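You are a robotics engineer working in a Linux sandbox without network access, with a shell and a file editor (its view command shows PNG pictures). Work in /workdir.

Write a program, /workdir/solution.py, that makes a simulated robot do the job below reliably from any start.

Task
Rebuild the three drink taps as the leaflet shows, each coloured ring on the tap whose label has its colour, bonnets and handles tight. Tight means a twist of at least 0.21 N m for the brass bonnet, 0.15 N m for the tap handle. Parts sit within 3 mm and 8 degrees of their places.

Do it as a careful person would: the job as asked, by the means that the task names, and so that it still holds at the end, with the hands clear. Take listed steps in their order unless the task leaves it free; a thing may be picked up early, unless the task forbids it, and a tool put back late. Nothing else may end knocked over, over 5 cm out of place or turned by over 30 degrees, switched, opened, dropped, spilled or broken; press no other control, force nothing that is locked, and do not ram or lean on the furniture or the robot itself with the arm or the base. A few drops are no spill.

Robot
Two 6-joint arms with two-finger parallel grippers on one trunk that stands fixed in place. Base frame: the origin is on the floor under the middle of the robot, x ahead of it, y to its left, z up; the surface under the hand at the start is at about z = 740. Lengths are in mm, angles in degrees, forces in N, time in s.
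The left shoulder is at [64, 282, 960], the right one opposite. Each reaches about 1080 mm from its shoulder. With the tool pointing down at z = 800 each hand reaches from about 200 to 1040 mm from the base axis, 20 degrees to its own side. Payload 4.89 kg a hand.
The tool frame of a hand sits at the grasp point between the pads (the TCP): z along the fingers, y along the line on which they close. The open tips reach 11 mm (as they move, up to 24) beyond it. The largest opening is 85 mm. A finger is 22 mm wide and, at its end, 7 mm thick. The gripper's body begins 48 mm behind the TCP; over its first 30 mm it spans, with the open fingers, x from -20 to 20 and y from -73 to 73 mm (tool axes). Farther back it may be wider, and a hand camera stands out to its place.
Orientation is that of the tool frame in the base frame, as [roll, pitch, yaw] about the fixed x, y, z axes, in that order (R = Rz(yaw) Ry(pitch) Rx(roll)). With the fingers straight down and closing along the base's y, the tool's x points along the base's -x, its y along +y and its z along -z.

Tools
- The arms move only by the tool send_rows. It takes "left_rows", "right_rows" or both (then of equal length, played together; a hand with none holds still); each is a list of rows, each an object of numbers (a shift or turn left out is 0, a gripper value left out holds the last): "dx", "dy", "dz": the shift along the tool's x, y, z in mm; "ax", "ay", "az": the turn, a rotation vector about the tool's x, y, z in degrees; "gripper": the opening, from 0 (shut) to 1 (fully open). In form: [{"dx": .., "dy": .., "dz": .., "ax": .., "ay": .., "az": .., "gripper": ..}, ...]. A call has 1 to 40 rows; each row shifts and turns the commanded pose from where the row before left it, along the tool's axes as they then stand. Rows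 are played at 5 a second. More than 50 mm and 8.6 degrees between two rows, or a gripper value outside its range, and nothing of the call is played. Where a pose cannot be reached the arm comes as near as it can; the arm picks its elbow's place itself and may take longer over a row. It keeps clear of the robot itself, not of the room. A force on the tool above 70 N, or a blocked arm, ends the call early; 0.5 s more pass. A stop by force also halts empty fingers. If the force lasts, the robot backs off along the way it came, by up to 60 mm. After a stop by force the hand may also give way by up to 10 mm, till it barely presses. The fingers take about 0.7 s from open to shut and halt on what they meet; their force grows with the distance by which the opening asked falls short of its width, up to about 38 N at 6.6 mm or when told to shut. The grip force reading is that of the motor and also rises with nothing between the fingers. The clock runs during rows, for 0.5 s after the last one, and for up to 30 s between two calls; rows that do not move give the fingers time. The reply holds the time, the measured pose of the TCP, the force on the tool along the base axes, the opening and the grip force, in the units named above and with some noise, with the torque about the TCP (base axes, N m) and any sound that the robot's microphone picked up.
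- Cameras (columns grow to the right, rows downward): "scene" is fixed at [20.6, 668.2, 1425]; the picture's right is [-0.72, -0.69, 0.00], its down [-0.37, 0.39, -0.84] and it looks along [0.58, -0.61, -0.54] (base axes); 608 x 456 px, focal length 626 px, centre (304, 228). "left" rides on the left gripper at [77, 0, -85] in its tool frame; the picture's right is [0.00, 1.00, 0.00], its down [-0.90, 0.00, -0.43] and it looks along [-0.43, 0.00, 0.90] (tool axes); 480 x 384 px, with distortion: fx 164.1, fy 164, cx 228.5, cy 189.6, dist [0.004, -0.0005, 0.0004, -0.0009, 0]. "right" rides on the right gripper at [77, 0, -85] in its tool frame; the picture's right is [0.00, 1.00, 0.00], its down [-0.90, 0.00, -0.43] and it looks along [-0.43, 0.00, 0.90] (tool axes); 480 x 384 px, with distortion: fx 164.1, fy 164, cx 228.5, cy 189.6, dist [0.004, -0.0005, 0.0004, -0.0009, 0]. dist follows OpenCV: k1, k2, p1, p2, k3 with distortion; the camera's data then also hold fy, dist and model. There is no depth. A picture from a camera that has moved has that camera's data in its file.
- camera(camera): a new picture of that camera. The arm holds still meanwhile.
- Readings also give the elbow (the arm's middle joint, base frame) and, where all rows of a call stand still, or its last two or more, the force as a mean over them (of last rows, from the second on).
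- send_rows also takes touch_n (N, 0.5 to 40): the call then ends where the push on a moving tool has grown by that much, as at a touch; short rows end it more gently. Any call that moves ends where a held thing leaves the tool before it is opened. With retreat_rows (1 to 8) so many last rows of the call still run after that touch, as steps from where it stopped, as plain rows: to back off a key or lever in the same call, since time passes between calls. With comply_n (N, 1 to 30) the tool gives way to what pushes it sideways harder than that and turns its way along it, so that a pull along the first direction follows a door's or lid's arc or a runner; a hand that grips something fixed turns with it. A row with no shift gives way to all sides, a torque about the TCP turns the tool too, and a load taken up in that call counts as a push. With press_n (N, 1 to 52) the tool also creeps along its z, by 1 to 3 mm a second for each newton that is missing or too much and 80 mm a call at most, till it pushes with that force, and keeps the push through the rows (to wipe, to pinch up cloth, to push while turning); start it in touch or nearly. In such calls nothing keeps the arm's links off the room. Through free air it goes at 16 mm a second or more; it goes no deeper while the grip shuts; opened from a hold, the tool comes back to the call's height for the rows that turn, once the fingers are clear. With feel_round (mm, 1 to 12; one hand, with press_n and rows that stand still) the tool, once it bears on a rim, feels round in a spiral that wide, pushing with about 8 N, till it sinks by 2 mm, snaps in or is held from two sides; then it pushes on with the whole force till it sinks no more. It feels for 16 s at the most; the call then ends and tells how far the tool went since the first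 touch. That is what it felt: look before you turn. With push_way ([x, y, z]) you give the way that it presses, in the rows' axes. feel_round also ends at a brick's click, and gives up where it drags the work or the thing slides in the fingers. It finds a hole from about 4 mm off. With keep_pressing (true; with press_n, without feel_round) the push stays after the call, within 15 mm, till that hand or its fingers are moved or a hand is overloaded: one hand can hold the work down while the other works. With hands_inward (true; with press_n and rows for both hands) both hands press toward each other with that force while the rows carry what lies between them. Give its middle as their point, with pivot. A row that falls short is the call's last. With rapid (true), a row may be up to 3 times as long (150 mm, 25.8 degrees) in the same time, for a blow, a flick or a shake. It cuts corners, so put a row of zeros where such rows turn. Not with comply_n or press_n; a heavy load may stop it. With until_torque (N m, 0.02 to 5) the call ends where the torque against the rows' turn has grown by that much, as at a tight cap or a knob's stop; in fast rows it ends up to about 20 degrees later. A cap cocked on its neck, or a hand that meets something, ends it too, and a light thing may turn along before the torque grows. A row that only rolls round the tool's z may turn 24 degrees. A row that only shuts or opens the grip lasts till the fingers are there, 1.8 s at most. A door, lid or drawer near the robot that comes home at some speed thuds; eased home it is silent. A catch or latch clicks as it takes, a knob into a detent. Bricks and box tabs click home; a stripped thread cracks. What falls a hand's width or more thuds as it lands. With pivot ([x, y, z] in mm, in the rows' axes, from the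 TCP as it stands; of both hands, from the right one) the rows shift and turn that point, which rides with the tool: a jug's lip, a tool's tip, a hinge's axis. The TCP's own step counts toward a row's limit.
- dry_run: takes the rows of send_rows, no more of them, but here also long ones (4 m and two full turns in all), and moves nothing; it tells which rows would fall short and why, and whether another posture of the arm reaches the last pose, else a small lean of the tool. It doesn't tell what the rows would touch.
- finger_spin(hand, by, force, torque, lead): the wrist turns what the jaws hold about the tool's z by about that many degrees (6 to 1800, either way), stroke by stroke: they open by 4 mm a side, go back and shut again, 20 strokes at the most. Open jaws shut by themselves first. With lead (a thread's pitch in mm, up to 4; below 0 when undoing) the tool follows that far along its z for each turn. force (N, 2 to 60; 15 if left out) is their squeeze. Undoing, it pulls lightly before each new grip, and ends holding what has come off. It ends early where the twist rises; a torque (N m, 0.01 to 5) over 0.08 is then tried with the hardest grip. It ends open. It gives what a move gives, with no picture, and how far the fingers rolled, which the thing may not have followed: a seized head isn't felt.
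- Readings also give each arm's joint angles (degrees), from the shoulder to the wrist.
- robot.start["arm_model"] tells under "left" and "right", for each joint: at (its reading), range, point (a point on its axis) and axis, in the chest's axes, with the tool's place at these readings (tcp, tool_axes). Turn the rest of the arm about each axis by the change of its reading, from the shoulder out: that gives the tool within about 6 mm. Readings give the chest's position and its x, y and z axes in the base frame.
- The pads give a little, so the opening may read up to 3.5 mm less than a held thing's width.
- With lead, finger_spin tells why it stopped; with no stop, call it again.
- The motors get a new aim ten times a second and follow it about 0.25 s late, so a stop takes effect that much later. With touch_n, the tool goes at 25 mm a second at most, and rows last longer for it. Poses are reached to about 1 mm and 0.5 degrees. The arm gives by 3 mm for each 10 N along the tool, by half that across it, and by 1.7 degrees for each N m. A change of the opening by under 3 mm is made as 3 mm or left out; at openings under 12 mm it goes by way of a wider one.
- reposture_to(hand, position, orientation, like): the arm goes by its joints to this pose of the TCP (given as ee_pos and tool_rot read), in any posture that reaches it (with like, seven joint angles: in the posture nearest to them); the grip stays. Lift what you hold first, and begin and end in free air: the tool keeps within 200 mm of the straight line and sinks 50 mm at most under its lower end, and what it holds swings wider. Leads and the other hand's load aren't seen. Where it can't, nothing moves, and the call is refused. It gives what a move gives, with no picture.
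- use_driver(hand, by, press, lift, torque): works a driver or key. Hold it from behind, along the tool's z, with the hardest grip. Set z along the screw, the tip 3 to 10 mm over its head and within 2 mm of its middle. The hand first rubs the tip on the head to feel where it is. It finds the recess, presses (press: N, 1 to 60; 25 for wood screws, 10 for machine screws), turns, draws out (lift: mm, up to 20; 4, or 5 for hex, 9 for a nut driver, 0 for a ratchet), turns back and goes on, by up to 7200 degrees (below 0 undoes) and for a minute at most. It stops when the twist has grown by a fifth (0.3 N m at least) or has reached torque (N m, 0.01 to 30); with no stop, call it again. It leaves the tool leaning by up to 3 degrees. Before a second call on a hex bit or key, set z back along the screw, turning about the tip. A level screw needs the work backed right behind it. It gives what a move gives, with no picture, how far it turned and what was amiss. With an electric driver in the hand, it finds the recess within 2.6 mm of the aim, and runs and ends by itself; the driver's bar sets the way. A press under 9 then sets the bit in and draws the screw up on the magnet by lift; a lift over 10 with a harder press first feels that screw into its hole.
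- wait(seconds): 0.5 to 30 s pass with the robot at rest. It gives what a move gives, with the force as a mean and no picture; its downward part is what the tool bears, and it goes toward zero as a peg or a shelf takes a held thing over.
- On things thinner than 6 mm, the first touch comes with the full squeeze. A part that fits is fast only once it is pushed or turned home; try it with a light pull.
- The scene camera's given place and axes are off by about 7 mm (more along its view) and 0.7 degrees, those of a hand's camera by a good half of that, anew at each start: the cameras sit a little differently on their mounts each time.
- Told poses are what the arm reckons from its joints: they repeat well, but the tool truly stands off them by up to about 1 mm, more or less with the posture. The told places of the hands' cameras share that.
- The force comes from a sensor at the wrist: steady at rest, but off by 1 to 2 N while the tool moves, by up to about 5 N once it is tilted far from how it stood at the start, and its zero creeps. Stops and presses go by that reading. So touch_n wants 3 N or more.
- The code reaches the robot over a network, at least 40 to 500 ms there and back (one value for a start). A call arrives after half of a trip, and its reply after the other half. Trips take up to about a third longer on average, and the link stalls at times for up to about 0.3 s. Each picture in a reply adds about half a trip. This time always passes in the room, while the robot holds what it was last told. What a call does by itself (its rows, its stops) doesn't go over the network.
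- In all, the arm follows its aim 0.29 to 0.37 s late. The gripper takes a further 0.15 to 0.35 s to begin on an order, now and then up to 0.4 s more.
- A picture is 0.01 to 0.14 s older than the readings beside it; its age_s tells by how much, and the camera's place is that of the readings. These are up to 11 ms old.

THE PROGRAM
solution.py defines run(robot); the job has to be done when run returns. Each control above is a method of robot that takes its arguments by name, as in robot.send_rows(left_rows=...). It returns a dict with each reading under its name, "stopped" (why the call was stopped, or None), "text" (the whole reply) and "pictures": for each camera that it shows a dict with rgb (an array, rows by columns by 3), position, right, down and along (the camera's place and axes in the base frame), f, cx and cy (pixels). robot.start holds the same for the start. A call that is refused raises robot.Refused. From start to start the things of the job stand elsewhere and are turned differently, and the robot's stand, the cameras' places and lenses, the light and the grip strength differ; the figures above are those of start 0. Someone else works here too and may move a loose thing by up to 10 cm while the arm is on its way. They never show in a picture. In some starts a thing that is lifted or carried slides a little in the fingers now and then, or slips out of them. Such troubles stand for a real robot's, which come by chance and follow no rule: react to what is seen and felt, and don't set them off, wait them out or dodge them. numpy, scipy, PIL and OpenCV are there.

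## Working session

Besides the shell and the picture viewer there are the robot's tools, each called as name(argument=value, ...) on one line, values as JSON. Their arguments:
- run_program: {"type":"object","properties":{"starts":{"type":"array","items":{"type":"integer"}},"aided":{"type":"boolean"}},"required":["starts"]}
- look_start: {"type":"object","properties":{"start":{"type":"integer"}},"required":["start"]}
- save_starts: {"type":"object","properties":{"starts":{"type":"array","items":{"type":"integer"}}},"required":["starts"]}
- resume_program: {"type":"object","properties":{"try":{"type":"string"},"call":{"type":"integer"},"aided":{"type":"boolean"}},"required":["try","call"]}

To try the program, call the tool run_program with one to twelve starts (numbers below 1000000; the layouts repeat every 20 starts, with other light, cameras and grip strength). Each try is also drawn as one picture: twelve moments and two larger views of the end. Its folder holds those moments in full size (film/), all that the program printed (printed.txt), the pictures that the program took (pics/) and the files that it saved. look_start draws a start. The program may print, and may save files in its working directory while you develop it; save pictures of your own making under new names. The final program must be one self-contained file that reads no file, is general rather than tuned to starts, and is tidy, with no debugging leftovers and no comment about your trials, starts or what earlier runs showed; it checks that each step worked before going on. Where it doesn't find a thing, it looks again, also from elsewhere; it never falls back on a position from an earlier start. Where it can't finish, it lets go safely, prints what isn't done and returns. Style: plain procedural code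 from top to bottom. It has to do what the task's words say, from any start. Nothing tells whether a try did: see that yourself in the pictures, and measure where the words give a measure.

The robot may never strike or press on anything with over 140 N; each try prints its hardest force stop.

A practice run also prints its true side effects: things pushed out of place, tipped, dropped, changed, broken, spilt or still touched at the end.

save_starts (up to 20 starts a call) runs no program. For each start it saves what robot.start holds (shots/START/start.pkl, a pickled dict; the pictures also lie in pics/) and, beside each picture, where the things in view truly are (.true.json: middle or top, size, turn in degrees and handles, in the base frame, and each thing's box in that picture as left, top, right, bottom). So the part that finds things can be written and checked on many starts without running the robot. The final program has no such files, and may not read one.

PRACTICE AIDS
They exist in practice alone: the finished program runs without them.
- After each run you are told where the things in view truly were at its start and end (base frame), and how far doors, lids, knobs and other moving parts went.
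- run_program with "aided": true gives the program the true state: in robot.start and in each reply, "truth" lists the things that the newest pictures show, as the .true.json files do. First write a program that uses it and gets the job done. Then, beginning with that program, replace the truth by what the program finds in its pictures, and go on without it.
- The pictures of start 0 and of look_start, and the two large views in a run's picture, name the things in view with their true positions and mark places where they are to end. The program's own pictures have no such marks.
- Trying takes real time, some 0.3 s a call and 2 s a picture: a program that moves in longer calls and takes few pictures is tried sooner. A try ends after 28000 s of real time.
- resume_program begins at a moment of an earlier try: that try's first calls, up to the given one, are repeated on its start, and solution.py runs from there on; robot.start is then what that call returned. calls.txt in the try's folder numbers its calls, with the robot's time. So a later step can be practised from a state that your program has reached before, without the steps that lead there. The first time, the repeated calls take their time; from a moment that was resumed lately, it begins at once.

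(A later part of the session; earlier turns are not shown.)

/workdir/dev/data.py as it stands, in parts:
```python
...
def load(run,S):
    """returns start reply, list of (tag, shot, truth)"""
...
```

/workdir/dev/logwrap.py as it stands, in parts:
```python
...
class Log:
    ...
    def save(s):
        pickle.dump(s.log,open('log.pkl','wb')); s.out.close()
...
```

```bash
cd /workdir && sed -n 900,1372p solution.py
```

```text
        room = np.minimum(room, np.linalg.norm(ways[:3, ..., :2] - part['at'], axis=-1).min(0))
    good = cv2.blur(world['table'], (21, 21)) > 0.93
    for hand in arms:
        good &= reaches(hand, spots[..., :2], 50)
    good &= room >= np.clip(room[good].max(initial=0), 45, 65)
    if not good.any():
        raise RuntimeError('there is no free spot on the table')
    return min(spots[good][:, :2], key=lambda spot: np.linalg.norm(spot - near))


def still_holding(hand):
    """Whether the part is still in the jaws. If it has slipped out, notes that and looks where it went."""
    arm = arms[hand]
    if arm['held'] and not holding(hand):
        world['fallen'].add(arm['held'])
        world['lost_at'], arm['held'] = arm['p'][:2], None
        look_around(hand, world['lost_at'])
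    return holding(hand)


def way_round(start, goal):
    """The corners of a short way that keeps off the head and the rack, where a fallen part would be hard to get at."""
    stops = place(world['head'], ROUND_HEAD)
    stops = stops[(clearance(stops) > 30) & reaches(world['working'], stops[:, :2]) & (stops[:, 0] > NEAR_EDGE)]
    stops = np.vstack([(*goal, TABLE), (*start, TABLE), stops])
    spots = np.linspace(stops[:, None], stops, 80)
    cost = np.linalg.norm(stops[:, None] - stops, axis=2) * (1 + 6 * ramp(clearance(spots), 70, 0).mean(0)) + 20
    for tap in map(tap_at, range(3)):
        if min(np.hypot(*(tap - goal)), np.hypot(*(tap - start))) > 20:
            cost += 1e4 * (np.linalg.norm(spots[..., :2] - tap, axis=-1).min(0) < 45)
    onward, way = dijkstra(cost, indices=0, return_predecessors=True)[1], [1]
    while way[-1]:
        way.append(onward[way[-1]])
    return stops[way, :2]


def glide(hand, xy, z, yaw, margin):
    """Moves at the low height z toward xy as far as the hand keeps its margin of room; True if that is all the way."""
    arm = arms[hand]
    poses = np.linspace((*arm['p'][:2], arm['yaw']), (*xy, yaw), 60)
    room = np.array([hand_room(pose[:2], z, pose[2], arm['width']) for pose in poses])
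    count = np.logical_and.accumulate(room >= min(margin, room[0] - 1)).sum()
    for pose in poses[[0, count - 1]]:
        if holding(hand) and np.linalg.norm((*pose[:2], z) - arm['p']) > 10:
            move_freely(hand, (*pose[:2], z), pose[2], step=25)
    return count == len(poses)


def carry(hand, xy, z, yaw):
    """Brings the held part to xy and z; False if it is lost on the way.

    A small part stays close over the table as far as the hand has room, so that it cannot fall far."""
    arm = arms[hand]
    shape = shape_of(arm['held'])
    low, high = HOLD[shape]['take'] + LOW_CARRY, max(HOLD[shape]['carry'], world['safe'])
    corners = way_round(arm['p'][:2], xy)
    gone = np.cumsum(np.linalg.norm(np.diff(corners, axis=0), axis=1) + 1)
    for corner, share, leg_yaw in zip(corners[1:], gone / gone[-1], arm['yaw'] + (yaw - arm['yaw']) * gone / gone[-1]):
        rising = share == 1 and z > low
        glided = shape in SHAPES and arm['p'][2] < low + 5 and glide(hand, corner, low, leg_yaw, 40 if rising else 10)
        if holding(hand) and (rising or not glided):
            travel(hand, corner, z if share == 1 else high, leg_yaw, high)
        if not holding(hand):
            break
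    return still_holding(hand)


def set_down(hand, turn=0.0, beyond=(0.0, 0.0)):
    """Stands the held part on the nearest free spot, turned by about turn; beyond is how far it sticks out."""
    kind = arms[hand]['held']
    hold = HOLD[shape_of(kind)]
    spot = free_spot(arms[hand]['p'][:2], beyond)
    if carry(hand, spot, hold['take'] + LOW_CARRY, grasp_yaw(hand, spot, hold, wrist_yaw(hand, spot, arms[hand]['yaw'] + turn))):
        move(hand, (*spot, hold['take'] + 12), settle=True)
        move(hand, (*spot, hold['take'] - 2), step=4, touch_n=4)
        release(hand)
        remember(kind, spot)


def tip_over(yaw):
    """The right hand leans the part that it holds, the side toward its camera up, and lets it settle on the table."""
    lean = turn_y(TIP_TO)
    spot = free_spot(TIP_AT, 240 * direction(yaw))
    if carry('right', spot, HOLD[shape_of(arms['right']['held'])]['take'] + LOW_CARRY, yaw):
        move_freely('right', (*spot, TABLE + 42), yaw, lean=lean, settle=True)
        move('right', (*spot, TABLE + 15), yaw, lean, step=3, touch_n=4)
        release('right')
        move_freely('right', (*spot, TABLE + 90), yaw, lean=lean)
        move_freely('right', (*spot, TABLE + 130), yaw, settle=True)
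        look_around('right', spot)


def look_down_on(hand, at):
    """A picture with the camera right above a spot, as low as there is room for."""
    views = [(at + CAMERA_OUT * direction(yaw), z, yaw) for z in (776, 795, 850, world['safe'])
             for yaw in heading(hand, at) + np.array([150, -150, 120, -120, 90, -90, 60, -60])]
    xy, z, yaw = next(view for view in views if view[1] > 850 or (reaches(hand, view[0]) and table_room(*view, 50) > 15))
    travel(hand, xy, z, wrist_yaw(hand, xy, yaw), opening=50)
    return picture(hand)


def stand_up(stray):
    """Looks closely at a part that may have fallen over, and returns it if it stands upright.

    A part on its side or upside down is given a quarter turn instead, always the same way round."""
    forget(stray)
    hand = 'right' if reaches('right', stray['at']) else 'left'
    shot = look_down_on(hand, stray['at'])
    seen = plan_view(shot, stray['at'])
    shape = shape_of(stray['kind'])
    if seen is None and shape in SHAPES and locate(shot, (*stray['at'], TABLE), shape, 6)[0] > GOOD_MATCH:
        seen = stray['kind'], stray['at'], None
    if seen is None:
        world['blanks'].append(stray['at'])
        return look_around(hand, stray['at'])
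    kind, at, axis = seen
    if axis is None and right_way_up(shot, shape_of(kind), at):
        return remember(kind, at)
    world['fallen'].add(kind)
    hold, wish = HOLD[shape_of(kind)], heading('right', TIP_AT) - 70
    yaws = wrist_range(hand, at) if axis is None else [wrist_yaw(hand, at, axis + 90 * k) for k in range(4)]
    widths = (hold['width'], hold['width'] if axis is None else SHAPES[shape_of(kind)][0])
    grasps = [(yaw, widths[k % 2]) for k, yaw in enumerate(yaws) if abs(yaw - heading(hand, at)) < WRIST_LIMIT]
    yaw, width = max(grasps, key=lambda grasp: min(table_room(at, hold['take'], grasp[0], hold['opening']), 6)
                     - 4 * (grasp[1] != hold['width']) - 0.002 * abs(grasp[0] - wish))
    if not has_room(kind, at, yaw):
        return draw_clear(hand, kind, at, grasps)
    tipping = hand == 'right' and width == hold['width']
    approach(hand, kind, at, yaw)
    if not pick(hand, kind, at, width, TIP_FROM if tipping else 0.0):
        look_around(hand, at)
    elif tipping:
        tip_over(wish)
    else:
        set_down(hand)


def fetch_part(kind):
    """Gets a bush, a bonnet or a ring into the left hand; the right hand brings over what is out of its reach."""
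    for _ in range(16):
        if not candidates(kind):
            search(kind)
        part = candidates(kind)[0]
        if part['kind'] != kind or kind in world['fallen']:
            part = stand_up(part)
        if part is None or part['kind'] != kind:
            continue
        if reaches('left', part['at']):
            if take_part('left', part):
                return
        elif take_part('right', part):
            set_down('right')
    raise RuntimeError('the %s could not be picked up' % kind)


def find_lying(kind):
    """Looks for a fallen lever or handle, first where it was lost, and measures it from right above."""
    views = [('left', *world['lost_at'], yaw) for yaw in (0, 120, -120)]
    for hand, x, y, yaw in views + [(hand, *view) for hand in VIEWS for view in VIEWS[hand]]:
        shot = look(hand, (x, y), 980, yaw)
        score, pose = match_lying(shot, kind, camera_pose(shot)[0][:2], 210)
        if score > 0.3:
            hand = 'right' if reaches('right', pose[:2]) else 'left'
            score, pose = match_lying(look_down_on(hand, pose[:2]), kind, pose[:2], 70)
            if score > 0.45:
                return pose
    raise RuntimeError('the %s that fell was not found' % kind)


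def hand_over(kind, pose):
    """The right hand raises the lever or handle that it has gripped at pose upright, and the left one takes it from above."""
    rod = LYING[kind]
    foot, (p, rotation) = rod['grips'][0][0], measured('right')
    in_hand = rotation.inv().apply(place(pose, (foot, 0, floor((*p[:2], 0)) + rod['axis'])) - p)
    yaw, lean = heading('right', HAND_OVER_AT) + 30, turn_y(rod['slope'] - 90)
    if carry('right', HAND_OVER_AT[:2], HAND_OVER_AT[2], yaw):
        move_freely('right', HAND_OVER_AT, yaw, lean=lean, settle=True)
    if not still_holding('right'):
        return False
    p, rotation = measured('right')
    take = p + rotation.apply(in_hand) + [0, 0, rod['top'] - foot]
    move_freely('left', take + [0, 0, 50], wrist_yaw('left', take, yaw + 180), opening=HOLD[kind]['opening'], settle=True)
    handed = not move('left', take, step=5, touch_n=6) and seize('left', kind)
    if handed:
        release('right')
    else:
        move_freely('left', take + [0, 0, 50], None)
        move_freely('left', PARK['left'], 0)
    move_freely('right', p - rotation.apply((0, 0, 60)), yaw, lean=lean)
    move_freely('right', (*TIP_AT, HAND_OVER_AT[2]), yaw)
    if still_holding('right'):
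        set_down('right')
    return handed


def fetch_lying(kind):
    """Gets a fallen lever or handle into the left hand. That hand first lays it out if the right one cannot take it."""
    rod, held, flip = LYING[kind], 'lying_' + kind, 0
    choices = [('right', *rod['grips'][0], 0)] + [('left', x, width, turn) for x, width in rod['grips'] for turn in (0, 180)]
    for _ in range(6):
        pose = find_lying(kind) + [0, 0, flip]
        world['lost_at'] = pose[:2]
        world['parts'] = [part for part in world['parts'] if (abs(local(pose, (*part['at'], 0))[:2]) > (rod['half'], 10)).any()]
        grasps = []
        for hand, x, width, turn in choices:
            at = place(pose, (x, 0, 0))[:2]
            yaw = wrist_yaw(hand, at, pose[2] + turn)
            room = table_room(at, take_height(held, at), yaw, HOLD[held]['opening'])
            usable = reaches(hand, at) and abs(yaw - heading(hand, at)) < WRIST_LIMIT
            grasps.append((min(room, 8) if usable else -np.inf, hand, at, yaw, width))
        room, hand, at, yaw, width = max(grasps, key=lambda grasp: grasp[0])
        if room < -3:
            raise RuntimeError('the hand has no room round the %s that fell' % kind)
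        approach(hand, held, at, yaw)
        if not pick(hand, held, at, width):
            flip = 180 - flip
        elif hand == 'left':
            set_down('left', -pose[2], (-100, 0))
            world['lost_at'], flip = arms['left']['p'][:2], 0
        elif hand_over(kind, pose):
            return
    raise RuntimeError('the %s that fell could not be picked up' % kind)


def rack_slot(kind, rack):
    return place(rack, (RACK_X[kind], RACK_Y[world[kind]], 0))[:2]


def fetch_from_rack(kind):
    """Gets the next lever or handle into the left hand."""
    hold = HOLD[kind]
    for _ in range(5):
        find_rack()
        rack = world['rack']
        xy = rack_slot(kind, rack)
        travel('left', xy, hold['take'] + 38, wrist_yaw('left', xy, rack[2] + 180), opening=hold['opening'])
        shot = picture('left')
        pose, share = fit_rack(shot, rack, (3, 2))
        in_place = share > 0.4 and np.linalg.norm(rack_slot(kind, pose) - xy) < 4
        if in_place and not move('left', (*xy, hold['take']), step=5, touch_n=6) and seize('left', kind):
            move('left', (*xy, hold['take'] + 30), step=8)
            return
        if in_place and kind in world['fallen']:
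            return fetch_lying(kind)
    raise RuntimeError('no %s could be taken from the rack' % kind)


# Assembling

def height():
    return measured('left')[0][2]


def pressing(rows, force, **options):
    """Plays rows while the left hand presses down; returns why they were stopped, or None."""
    stopped = send('left', rows, press_n=force, **options)['stopped']
    p, rotation = measured('left')
    set_belief('left', p - [0, 0, 0.3 * max(reading('left', 'contact_force')[2], 0)], rotation)
    return stopped


def lower_home(aim, top, seat, slack):
    """Lowers the held part from top to seat, feeling for the way where it meets a rim. True if it came within slack of it."""
    yaw = arms['left']['yaw']
    move('left', (*aim, top), settle=True)
    for radius in (3, 4, 6, 0):
        move('left', (*aim, seat - 5), yaw, step=3, touch_n=4)
        before = height()
        if radius and before > seat + slack and holding('left'):
            pressing([{}] * 5, 6, feel_round=radius)
        if not still_holding('left') or height() < seat + slack:
            return holding('left')
        if height() > before - 2:
            move('left', (*aim, before + 4), yaw, settle=True)
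    return False


def dropped_in(kind, index):
    """A part that was lost right over its tap may have dropped into its place: feels for it there."""
    hold, xy = HOLD[shape_of(kind)], tap_at(index)
    if holding('left') or np.hypot(*(world['lost_at'] - xy)) > 12:
        return False
    travel('left', xy, hold['hover'], wrist_yaw('left', xy, world['head'][2] + 90), opening=hold['opening'])
    return not move('left', (*xy, hold['seat'] + 2), step=5, touch_n=4) and seize('left', kind)


def let_go():
    release('left')
    move('left', arms['left']['p'] + [0, 0, 30], step=15)


def put_back(hand):
    """Returns the held part to the table or to its place in the rack."""
    kind = arms[hand]['held']
    if kind not in RACK_X:
        return set_down(hand)
    xy, take = rack_slot(kind, world['rack']), HOLD[kind]['take']
    if carry(hand, xy, take + 45, wrist_yaw(hand, xy, world['rack'][2] + 180)):
        lower_home(xy, take + 40, take, 9)
    if holding(hand):
        let_go()


def over_tap(index):
    """Brings the held part over its tap. Returns where the TCP has to go down, or None if the part was lost."""
    shape = shape_of(arms['left']['held'])
    hold = HOLD[shape]
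    for _ in range(3):
        head = world['head']
        yaw = wrist_yaw('left', tap_at(index), *((head[2], head[2] + 180) if shape == 'lever' else (head[2] + 90,)))
        if not carry('left', tap_at(index), hold['hover'], yaw):
            return None
        shot = picture('left')
        if head_in_place(shot, index, shape != 'lever'):
            break
        find_head_again(hold['hover'] + 85)
    else:
        raise RuntimeError('the tap head is not where it was measured')
    if shape not in SHAPES:
        return tap_at(index)
    foot = shot['tcp'][2] - (arms['left']['gripped_at'] - TABLE)
    middle = part_match(unmasked(shot), (*shot['tcp'][:2], foot), shape, 6)[1]
    xy, share = exact_middle(unmasked(shot), shape, middle[:2], foot)
    off_middle = np.dot(xy - shot['tcp'][:2], direction(yaw)) if share > 0.3 else 0.0
    return tap_at(index) - off_middle * direction(yaw)


def regrip(kind, index, z):
    """Opens the jaws, winds the wrist back as far as it goes and takes hold of the part on a tap."""
    xy = tap_at(index)
    grip('left', HOLD[kind]['opening'])
    move('left', (*xy, z), heading('left', xy) + WRIST_LIMIT - 2, settle=True)
    world['zero'] = reading('left', 'moment')[2]
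    return seize('left', kind)


def turn_left_over(index):
    return arms['left']['yaw'] - (heading('left', tap_at(index)) - WRIST_LIMIT + 2)


def nudge(angle):
    """Turns the held part a little; returns the torque with which it then resists being tightened."""
    send('left', [{'az': angle}, {}, {}])
    set_belief('left', arms['left']['p'], measured('left')[1])
    return reading('left', 'moment')[2] - world['zero']


def tighten(thread, index):
    """Turns on in small steps while the twist grows. True when it is firm, or stays high while the pads slip."""
    twists = []
    while turn_left_over(index) > 8:
        twists.append(nudge(4.0))
        high = sum(twist > thread['enough'] for twist in twists)
        if high > 10 or (high > 1 and twists[-1] > thread['firm']):
            return True
        if len(twists) > 3 and max(twists[-4:]) < 0.06:
            break
    return False


def lever_is_home(index):
    """Lets go of a lever and feels for its top with the shut jaws."""
    if holding('left'):
        release('left')
    move('left', (*tap_at(index), LEVER_TOP + 20), step=15)
    grip('left', 0)
    touched = move('left', (*tap_at(index), LEVER_TOP - 8), step=3, touch_n=4)
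    felt = height()
    move('left', (*tap_at(index), LEVER_TOP + 20), step=15)
    return touched and felt < LEVER_TOP + 4


def find_slot(index):
    """Unless a lever is plainly home, turns it under a light push until its tongue has dropped into the slot."""
    seat = HOLD['lever']['seat']
    if (height() < seat + SLACK and 'lever' not in world['fallen']) or lever_is_home(index):
        return True
    for _ in range(3):
        if regrip('lever', index, seat + 5):
            pressing([{'az': 5.0}] * 40, 3, until_torque=0.15)
        if lever_is_home(index):
            return True
    return False


def find_tap_again(kind, index):
    """Lets go of the part on a tap, measures the head anew and comes back over the part."""
    hover = HOLD[kind]['hover']
    let_go()
    travel('left', tap_at(index), hover, wrist_yaw('left', tap_at(index), world['head'][2] + 90))
    if not head_in_place(picture('left'), index, True):
        find_head_again(hover + 85)
    travel('left', tap_at(index), hover, None)


def screw_down(kind, index):
    """Turns a bonnet or a handle down its thread and tightens it. What binds before the thread's end is backed off."""
    thread, turned = THREAD[kind], 0.0
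    for _ in range(18):
        start, count = arms['left']['yaw'], int(turn_left_over(index) / 22)
        stopped = count > 0 and pressing([{'az': 22.0}] * count, 3, until_torque=0.12)
        pulled = np.hypot(*(measured('left')[0][:2] - tap_at(index))) > DRIFT
        if stopped and not pulled:
            if turned + start - arms['left']['yaw'] < thread['turn']:
                pressing([{'az': -22.0}] * max(1, int((start - arms['left']['yaw']) / 22)), 3)
            elif tighten(thread, index):
                if kind == 'handle':
                    # The lever has twisted in its slot; this takes it back toward straight.
                    nudge(-8.0)
                return True
        turned += start - arms['left']['yaw']
        z = min(height(), thread['hold'])
        if pulled:
            find_tap_again(kind, index)
        if (pulled or turn_left_over(index) < 60) and not regrip(kind, index, z):
            break
    return False


def mount(kind, index):
    """Fetches one part and fits it to a tap."""
    shape = shape_of(kind)
    hold = HOLD[shape]
    for _ in range(5):
        if shape in RACK_X:
            fetch_from_rack(kind)
        else:
            fetch_part(kind)
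        aim = over_tap(index)
        slack = LEVER_SLACK if kind == 'lever' else SLACK
        if aim is not None and lower_home(aim, hold['hover'] - 3, hold['seat'], slack) or dropped_in(kind, index):
            break
        if holding('left'):
            move('left', (*arms['left']['p'][:2], hold['hover']), step=8)
            put_back('left')
    else:
        raise RuntimeError('the %s did not go onto its tap' % kind)
    if shape in RACK_X:
        world[kind] += 1
    if shape == 'handle':
        world['safe'] = HOLD['handle']['carry']
    fast = screw_down(kind, index) if kind in THREAD else kind != 'lever' or find_slot(index)
    if holding('left'):
        let_go()
    if not fast:
        raise RuntimeError('the %s did not go fully home' % kind)


def clear_hands():
    """Puts down what the working hand still holds and takes it out of the way."""
    hand = world['working']
    try:
        if holding(hand):
            put_back(hand)
        park(hand)
    except Exception as trouble:
        print('The %s hand could not be cleared: %s.' % (hand, trouble))
        grip(hand, 50)


def run(robot):
    begin(robot)
    steps = [(shape, index) for shape in ('lever', 'bush', 'bonnet', 'ring', 'handle') for index in range(3)]
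    try:
        survey()
        while steps:
            shape, index = steps[0]
            mount(kind_of(shape, world['labels'][index]), index)
            steps.pop(0)
    except Exception as trouble:
        left_over = ', '.join('%s on tap %d' % (shape, index + 1) for shape, index in steps)
        print('Stopped: %s. Not done: %s.' % (trouble, left_over))
    clear_hands()
```

View /workdir/runs/047_start501/film.png

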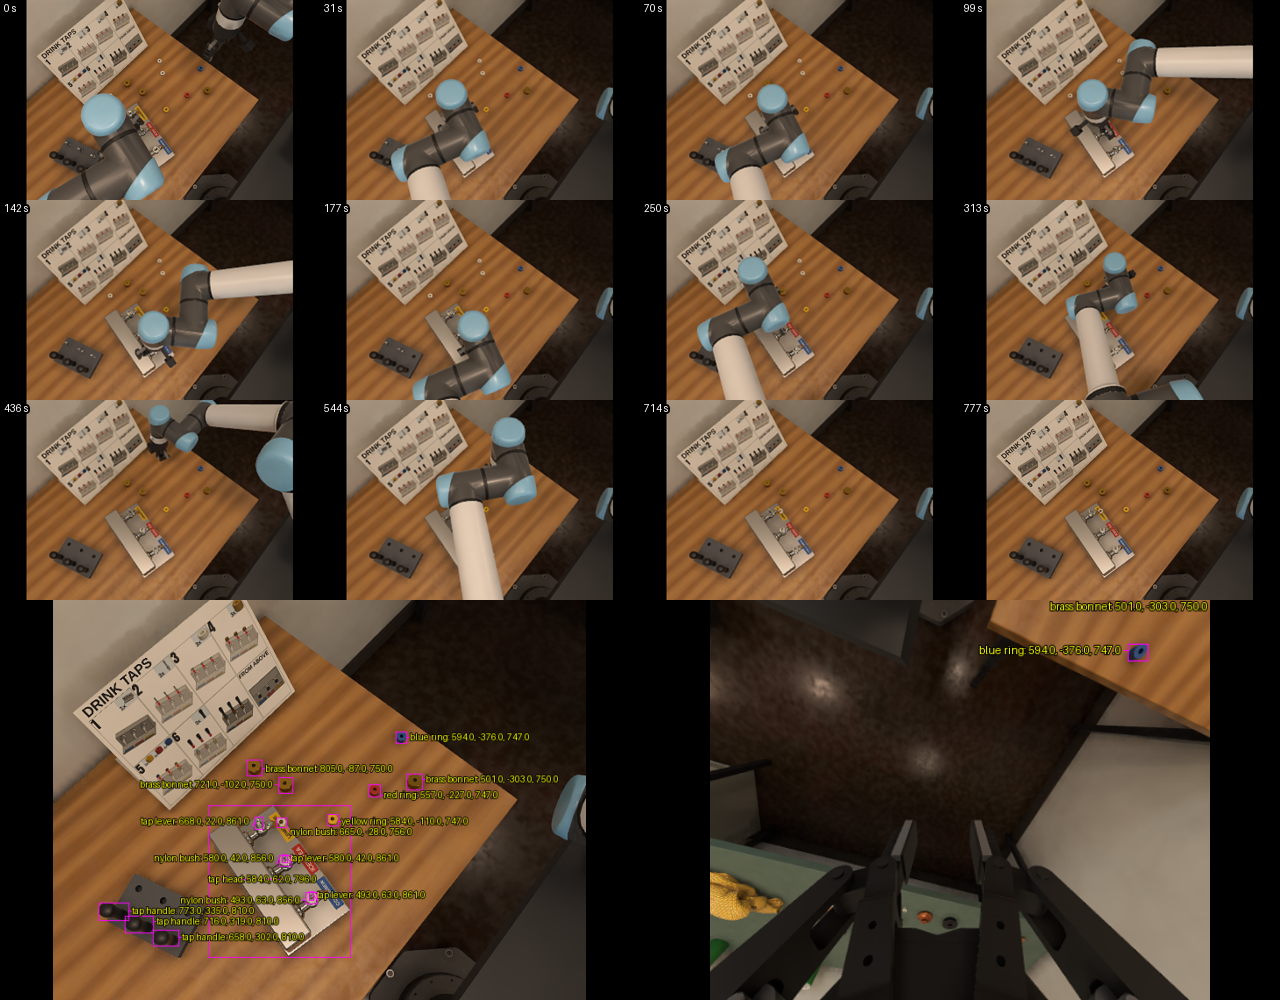

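```bash
cd /workdir && sed -n 150,260p runs/047_start501/calls.txt | cut -c1-220; ls runs/047_start501/pics | wc -l
```

```text
150 292.2 s send_rows
151 294.1 s send_rows
152 296.2 s send_rows
153 298.0 s send_rows
154 300.4 s send_rows
155 305.2 s send_rows
156 310.3 s send_rows
157 313.4 s send_rows
158 313.8 s camera
159 315.9 s send_rows
160 317.8 s send_rows
161 319.4 s send_rows
162 320.9 s send_rows
163 323.6 s send_rows
164 325.1 s send_rows
165 327.0 s send_rows
166 328.7 s send_rows
167 330.6 s send_rows
168 331.0 s camera
169 333.1 s send_rows
170 334.9 s send_rows
171 342.2 s send_rows
172 344.2 s send_rows
173 345.7 s send_rows
174 347.4 s send_rows
175 351.2 s send_rows
176 356.2 s send_rows
177 359.3 s send_rows
178 359.8 s camera
179 361.9 s send_rows
180 363.7 s send_rows
181 365.6 s send_rows
182 367.2 s send_rows
183 369.3 s send_rows
184 371.1 s send_rows
185 373.2 s send_rows
186 375.0 s send_rows
187 377.5 s send_rows
188 382.1 s send_rows
189 386.6 s send_rows
190 388.9 s send_rows
191 389.3 s camera
192 391.5 s send_rows
193 393.5 s send_rows
194 395.4 s send_rows
195 396.8 s send_rows
196 398.9 s send_rows
197 400.4 s send_rows
198 402.2 s send_rows
199 403.9 s send_rows
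200 405.7 s send_rows
201 406.2 s camera
202 408.3 s send_rows
203 412.8 s send_rows
204 414.5 s send_rows
205 415.9 s send_rows
206 417.6 s send_rows
207 421.6 s send_rows
208 425.8 s send_rows
209 428.1 s send_rows
210 428.5 s camera
211 430.6 s send_rows
212 432.4 s send_rows
213 434.3 s send_rows
214 435.9 s send_rows
215 438.6 s send_rows
216 440.5 s send_rows
217 442.6 s send_rows
218 444.3 s send_rows
219 446.6 s send_rows
220 451.2 s send_rows
221 456.3 s send_rows
222 459.4 s send_rows
223 459.9 s camera
224 461.9 s send_rows
225 464.0 s send_rows
226 465.7 s send_rows
227 467.2 s send_rows
228 468.9 s send_rows
229 470.9 s send_rows
230 472.1 s send_rows
231 473.9 s send_rows
232 474.4 s camera
233 479.1 s send_rows
234 479.6 s camera
235 481.8 s send_rows
236 485.4 s send_rows
237 485.9 s camera
238 489.6 s send_rows
239 490.1 s camera
240 493.6 s send_rows
241 494.1 s camera
242 497.4 s send_rows
243 497.9 s camera
244 501.4 s send_rows
245 501.9 s camera
246 505.5 s send_rows
247 505.9 s camera
248 510.8 s send_rows
249 514.4 s send_rows
250 514.9 s camera
251 518.4 s send_rows
252 519.0 s camera
253 522.5 s send_rows
254 523.0 s camera
255 528.9 s send_rows
256 532.2 s send_rows
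257 532.7 s camera
258 536.1 s send_rows
259 536.6 s camera
260 540.0 s send_rows
202
```

```bash
cd /workdir && ls runs/047_start501/pics | grep -E "^(22[0-9]|23[0-9])_" ; python - <<'E'
from PIL import Image
import glob,json
fs=[f for f in sorted(glob.glob('runs/047_start501/pics/*.png')) if 220<=int(f.split('/')[-1].split('_')[0])<=235]
print(fs)
if not fs:
    print(sorted(glob.glob('runs/047_start501/pics/*.png'))[40:70])
else:
    ims=[Image.open(f) for f in fs]
    W=sum(i.width for i in ims)
    o=Image.new('RGB',(W,ims[0].height)); x=0
    for i,f in zip(ims,fs):
        o.paste(i,(x,0)); x+=i.width
        print(f, json.load(open(f[:-4]+'.json')).get('position'))
    o.save('pics/lost501.png')
E
```

```text
228_left.json
228_left.png
239_left.json
239_left.png
['runs/047_start501/pics/228_left.png']
runs/047_start501/pics/228_left.png [625.5, -213.9, 887.8]
```

```bash
cd /workdir && python - <<'E'
from PIL import Image
import glob,json
fs=sorted(glob.glob('runs/047_start501/pics/*.png'))
for f in fs[38:50]:
    j=json.load(open(f[:-4]+'.json')); print(f, j.get('position'), j.get('along'))
fs=[f for f in fs if 228<=int(f.split('/')[-1].split('_')[0])<=243][:4]
ims=[Image.open(f) for f in fs]
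o=Image.new('RGB',(sum(i.width for i in ims),ims[0].height)); x=0
for i in ims:
    o.paste(i,(x,0)); x+=i.width
o.save('pics/lost501.png'); print(fs)
E
```

```text
runs/047_start501/pics/162_left.png [593.9, 39.6, 1026.4] [0.4121, -0.0951, -0.9062]
runs/047_start501/pics/176_right.png [801.9, -67.1, 886.7] [0.1105, 0.4143, -0.9035]
runs/047_start501/pics/192_left.png [637.8, -194.7, 887.7] [0.0963, 0.4186, -0.9031]
runs/047_start501/pics/203_left.png [475.3, -11.2, 1009.7] [0.0912, 0.4168, -0.9044]
runs/047_start501/pics/214_right.png [700.3, -315.0, 886.5] [0.0851, 0.4186, -0.9042]
runs/047_start501/pics/228_left.png [625.5, -213.9, 887.8] [0.1018, 0.4125, -0.9052]
runs/047_start501/pics/239_left.png [562.1, -32.2, 1009.8] [0.0922, 0.4217, -0.902]
runs/047_start501/pics/249_right.png [751.2, -354.1, 885.8] [0.1047, 0.4159, -0.9034]
runs/047_start501/pics/264_left.png [626.1, -214.8, 886.6] [0.1062, 0.4178, -0.9023]
runs/047_start501/pics/273_left.png [634.7, -156.6, 1065.3] [0.103, 0.4199, -0.9017]
runs/047_start501/pics/275_left.png [706.3, -26.1, 1065.7] [-0.2998, -0.3139, -0.9009]
runs/047_start501/pics/279_left.png [443.8, 320.9, 1115.7] [0.4246, -0.0037, -0.9054]
['runs/047_start501/pics/228_left.png', 'runs/047_start501/pics/239_left.png']
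```

View /workdir/pics/lost501.png

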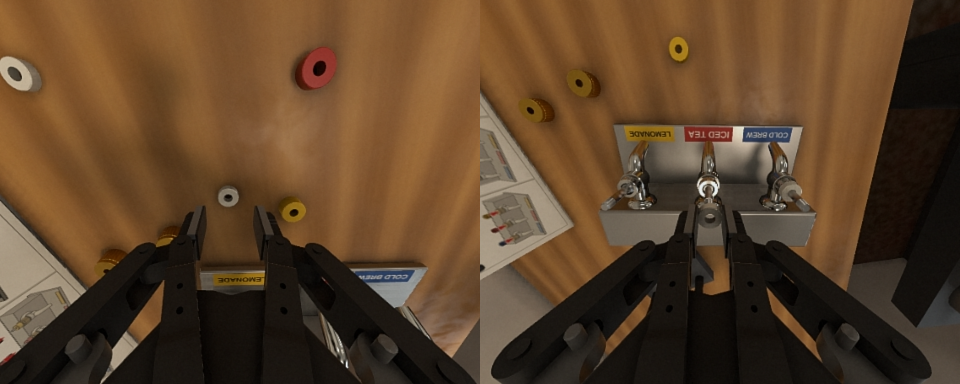

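```bash
cd /workdir && python - <<'E'
from PIL import Image
fs=['runs/047_start501/pics/%d_left.png'%k for k in (264,273,275)]
ims=[Image.open(f) for f in fs]
o=Image.new('RGB',(sum(i.width for i in ims),ims[0].height)); x=0
for i in ims:
    o.paste(i,(x,0)); x+=i.width
o.save('pics/lost501b.png')
E
```

```text
(no output)
```

View /workdir/pics/lost501b.png

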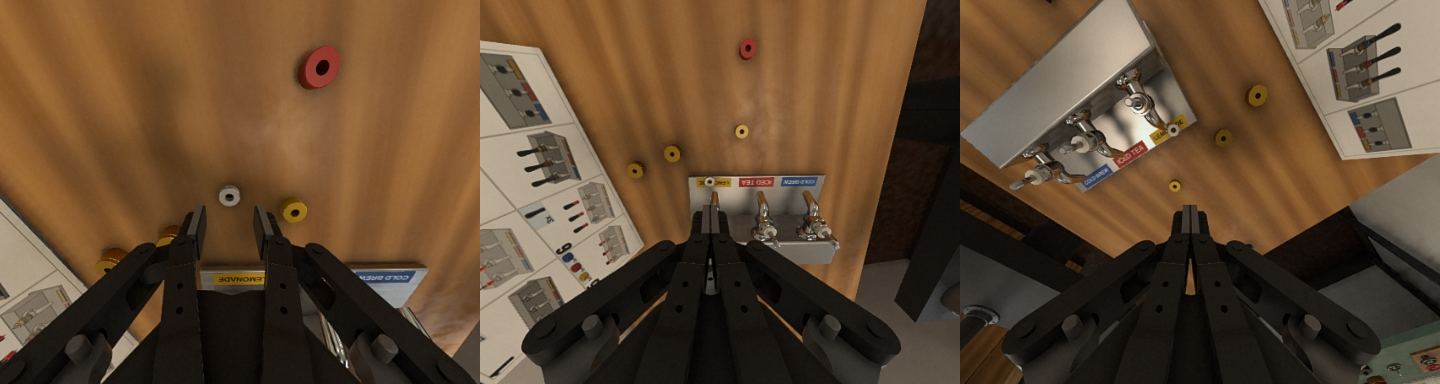

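```bash
cd /workdir && cat dev/x14.py; cat build.sh; for d in runs/04[89]_start526 runs/05[01]_start526; do echo "== $d"; wc $d/printed.txt; done; ls dev src
```

```text
# what turning back does to the lever and the handle
MODEL={"left": {"at": [12.02, 12.12, 0.0, 81.98, 94.05, 90.01, 12.06], "range": [[-170.0, 170.0], [-95.0, 112.0], [0.0, 0.0], [2.0, 164.0], [-66.0, 273.0], [-170.0, 170.0], [-175.0, 175.0]], "point": [[60.0, 420.0, 0.0], [31.3, 285.0, 0.0], [31.3, 285.0, 0.0], [145.9, 394.6, 415.5], [528.3, 313.1, 387.5], [501.8, 188.9, 387.5], [599.5, 168.1, 287.4]], "axis": [[0.0, 0.0, -1.0], [0.2083, 0.9781, 0.0], [0.0, 0.0, 0.0], [0.2083, 0.9781, 0.0], [-0.2083, -0.9781, 0.0], [0.9781, -0.2083, -0.001], [0.0009, -0.0004, 1.0]], "slides": [False, False, False, False, False, False, False], "tcp": [599.4, 168.2, 145.3], "tool_axes": [[-1.0, -0.0007, 0.0009], [-0.0007, 1.0, 0.0004], [-0.0009, 0.0004, -1.0]]}, "right": {"at": [-13.02, -3.85, 0.0, 98.4, 94.64, 90.11, -13.12], "range": [[-170.0, 170.0], [-95.0, 112.0], [0.0, 0.0], [2.0, 164.0], [-66.0, 273.0], [-170.0, 170.0], [-175.0, 175.0]], "point": [[60.0, -420.0, 0.0], [91.1, -285.6, 0.0], [91.1, -285.6, 0.0], [33.8, -406.8, 424.0], [414.5, -494.8, 393.0], [443.1, -371.1, 393.0], [540.7, -393.8, 293.1]], "axis": [[0.0, 0.0, 1.0], [0.2253, 0.9743, 0.0], [0.0, 0.0, 0.0], [0.2253, 0.9743, 0.0], [-0.2253, -0.9743, 0.0], [-0.9743, 0.2253, -0.0017], [0.0012, -0.0022, -1.0]], "slides": [False, False, False, False, False, False, False], "tcp": [540.8, -394.1, 151.1], "tool_axes": [[-1.0, -0.0018, -0.0012], [-0.0018, 1.0, -0.0022], [0.0012, -0.0022, -1.0]]}}
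real_nudge=nudge
def nudge(a): return real_nudge(0.0 if a==-8.0 else a)
def setup(robot):
    robot.start=dict(robot.start,arm_model=MODEL); begin(robot)
    world.update(head=np.array([623.74, -4.61, 255.87]),rack=np.array([606.97, 278.24, 290.99]),working='left',lever=3); arms['left']['mount']=np.array([-0.14, 0.27, -0.04, -1.78, 0.63, -2.32])
def state(tag):
    tr=io['reply']['truth']; at=measured('left')[0][:2]
    g=lambda n:([x['yaw'] for x in tr if x['name']==n and (n=='tap head' or np.hypot(*(np.array(x['centre'][:2])-at))<9)]+[np.nan])[0]
    log('S',tag,'%.2f/%.0fN/L%.0f/H%.0f'%(reading('left','moment')[2]-world['zero'],np.linalg.norm(reading('left','contact_force')),wrap(2*(g('tap lever')-g('tap head')))/2,wrap(g('tap handle')-g('tap lever'))))
def retighten():
    for _ in range(8):
        if nudge(3.0)>0.3: break
    state('tight')
def along(a,d):
    v=measured('left')[1].inv().apply((*(d*direction(world['head'][2]+a)),0)); return dict(dx=float(v[0]),dy=float(v[1]))
def wig(tag,f):
    for k in range(2):
        send('left',[f(1),{},f(-2),{},f(1),{},{}]); state(tag); nudge(-2.5); state('b')
    retighten()
real_screw=screw_down
def screw_down(kind,index):
    ok=real_screw(kind,index); state('==start')
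    trials=[('lift',lambda k:dict(dz=-2.0*k)),('across',lambda k:along(0,1.5*k)),('front',lambda k:along(90,1.5*k))]
    for tag,f in trials[index:]+trials[:index]: wig(tag,f)
    grip('left',48); nudge(0.0); state('open')
    return ok
def main(robot):
    setup(robot)
    for index in range(3): mount('handle',index)
    clear_hands()
# build.sh dev [extra.py] | final
cd /workdir
if [ "$1" = final ]; then cat src/[a-z]_*.py | grep -v '#D$' | sed -E 's/^( *).*#R (.*)$/\1\2/' > solution.py
else cat src/[a-z]_*.py dev/logwrap.py $2 > solution.py; fi
python -m py_compile solution.py && wc -l solution.py
== runs/048_start526
  13  247 2503 runs/048_start526/printed.txt
== runs/049_start526
0 0 0 runs/049_start526/printed.txt
== runs/050_start526
  18   91 1300 runs/050_start526/printed.txt
== runs/051_start526
0 0 0 runs/051_start526/printed.txt
dev:
ba1.py
ba2.py
base.py
cal.npy
chk.py
cs.py
d1.py
data.py
e1.py
e10.py
e11.py
e12.py
e13.py
e14.py
e15.py
e16.py
e2.py
e3.py
e4.py
e5.py
e6.py
e7.py
e8.py
e9.py
ev.sh
geo.py
lint.py
logwrap.py
model.py
mont.py
odd.sh
off.py
pic.py
pp.py
q1.py
q2.py
q2b.py
q3.py
q4.py
q5.py
rough.pkl
s1.py
s2.py
s3.py
s4.py
show.sh
stray.pkl
sub.py
sum.sh
t1.py
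t10.py
t11.py
t12.py
t13.py
t14.py
t15.py
t16.py
t17.py
t18.py
t19.py
t2.py
t20.py
t21.py
t22.py
t23.py
t24.py
t25.py
t26.py
t27.py
t28.py
t29.py
t3.py
t30.py
t31.py
t32.py
t33.py
t34.py
t35.py
t36.py
t37.py
t38.py
t39.py
t4.py
t40.py
t41.py
t42.py
t43.py
t5.py
t6.py
t7.py
t8.py
t9.py
tilts.py
top.py
tr.py
tr2.py
twist.pkl
x0.npy
x1.py
x10.py
x11.py
x12.py
x13.py
x14.py
x2.py
x3.py
x4.py
x5.py
x6.py
x7.py
x8.py
x9.py

src:
a_motion.py
b_camera.py
c_find.py
d_look.py
e_pick.py
f_fit.py
```

```bash
cd /workdir && cut -c1-200 runs/051_start526/printed.txt | head -90
```

```text
(no output)
```

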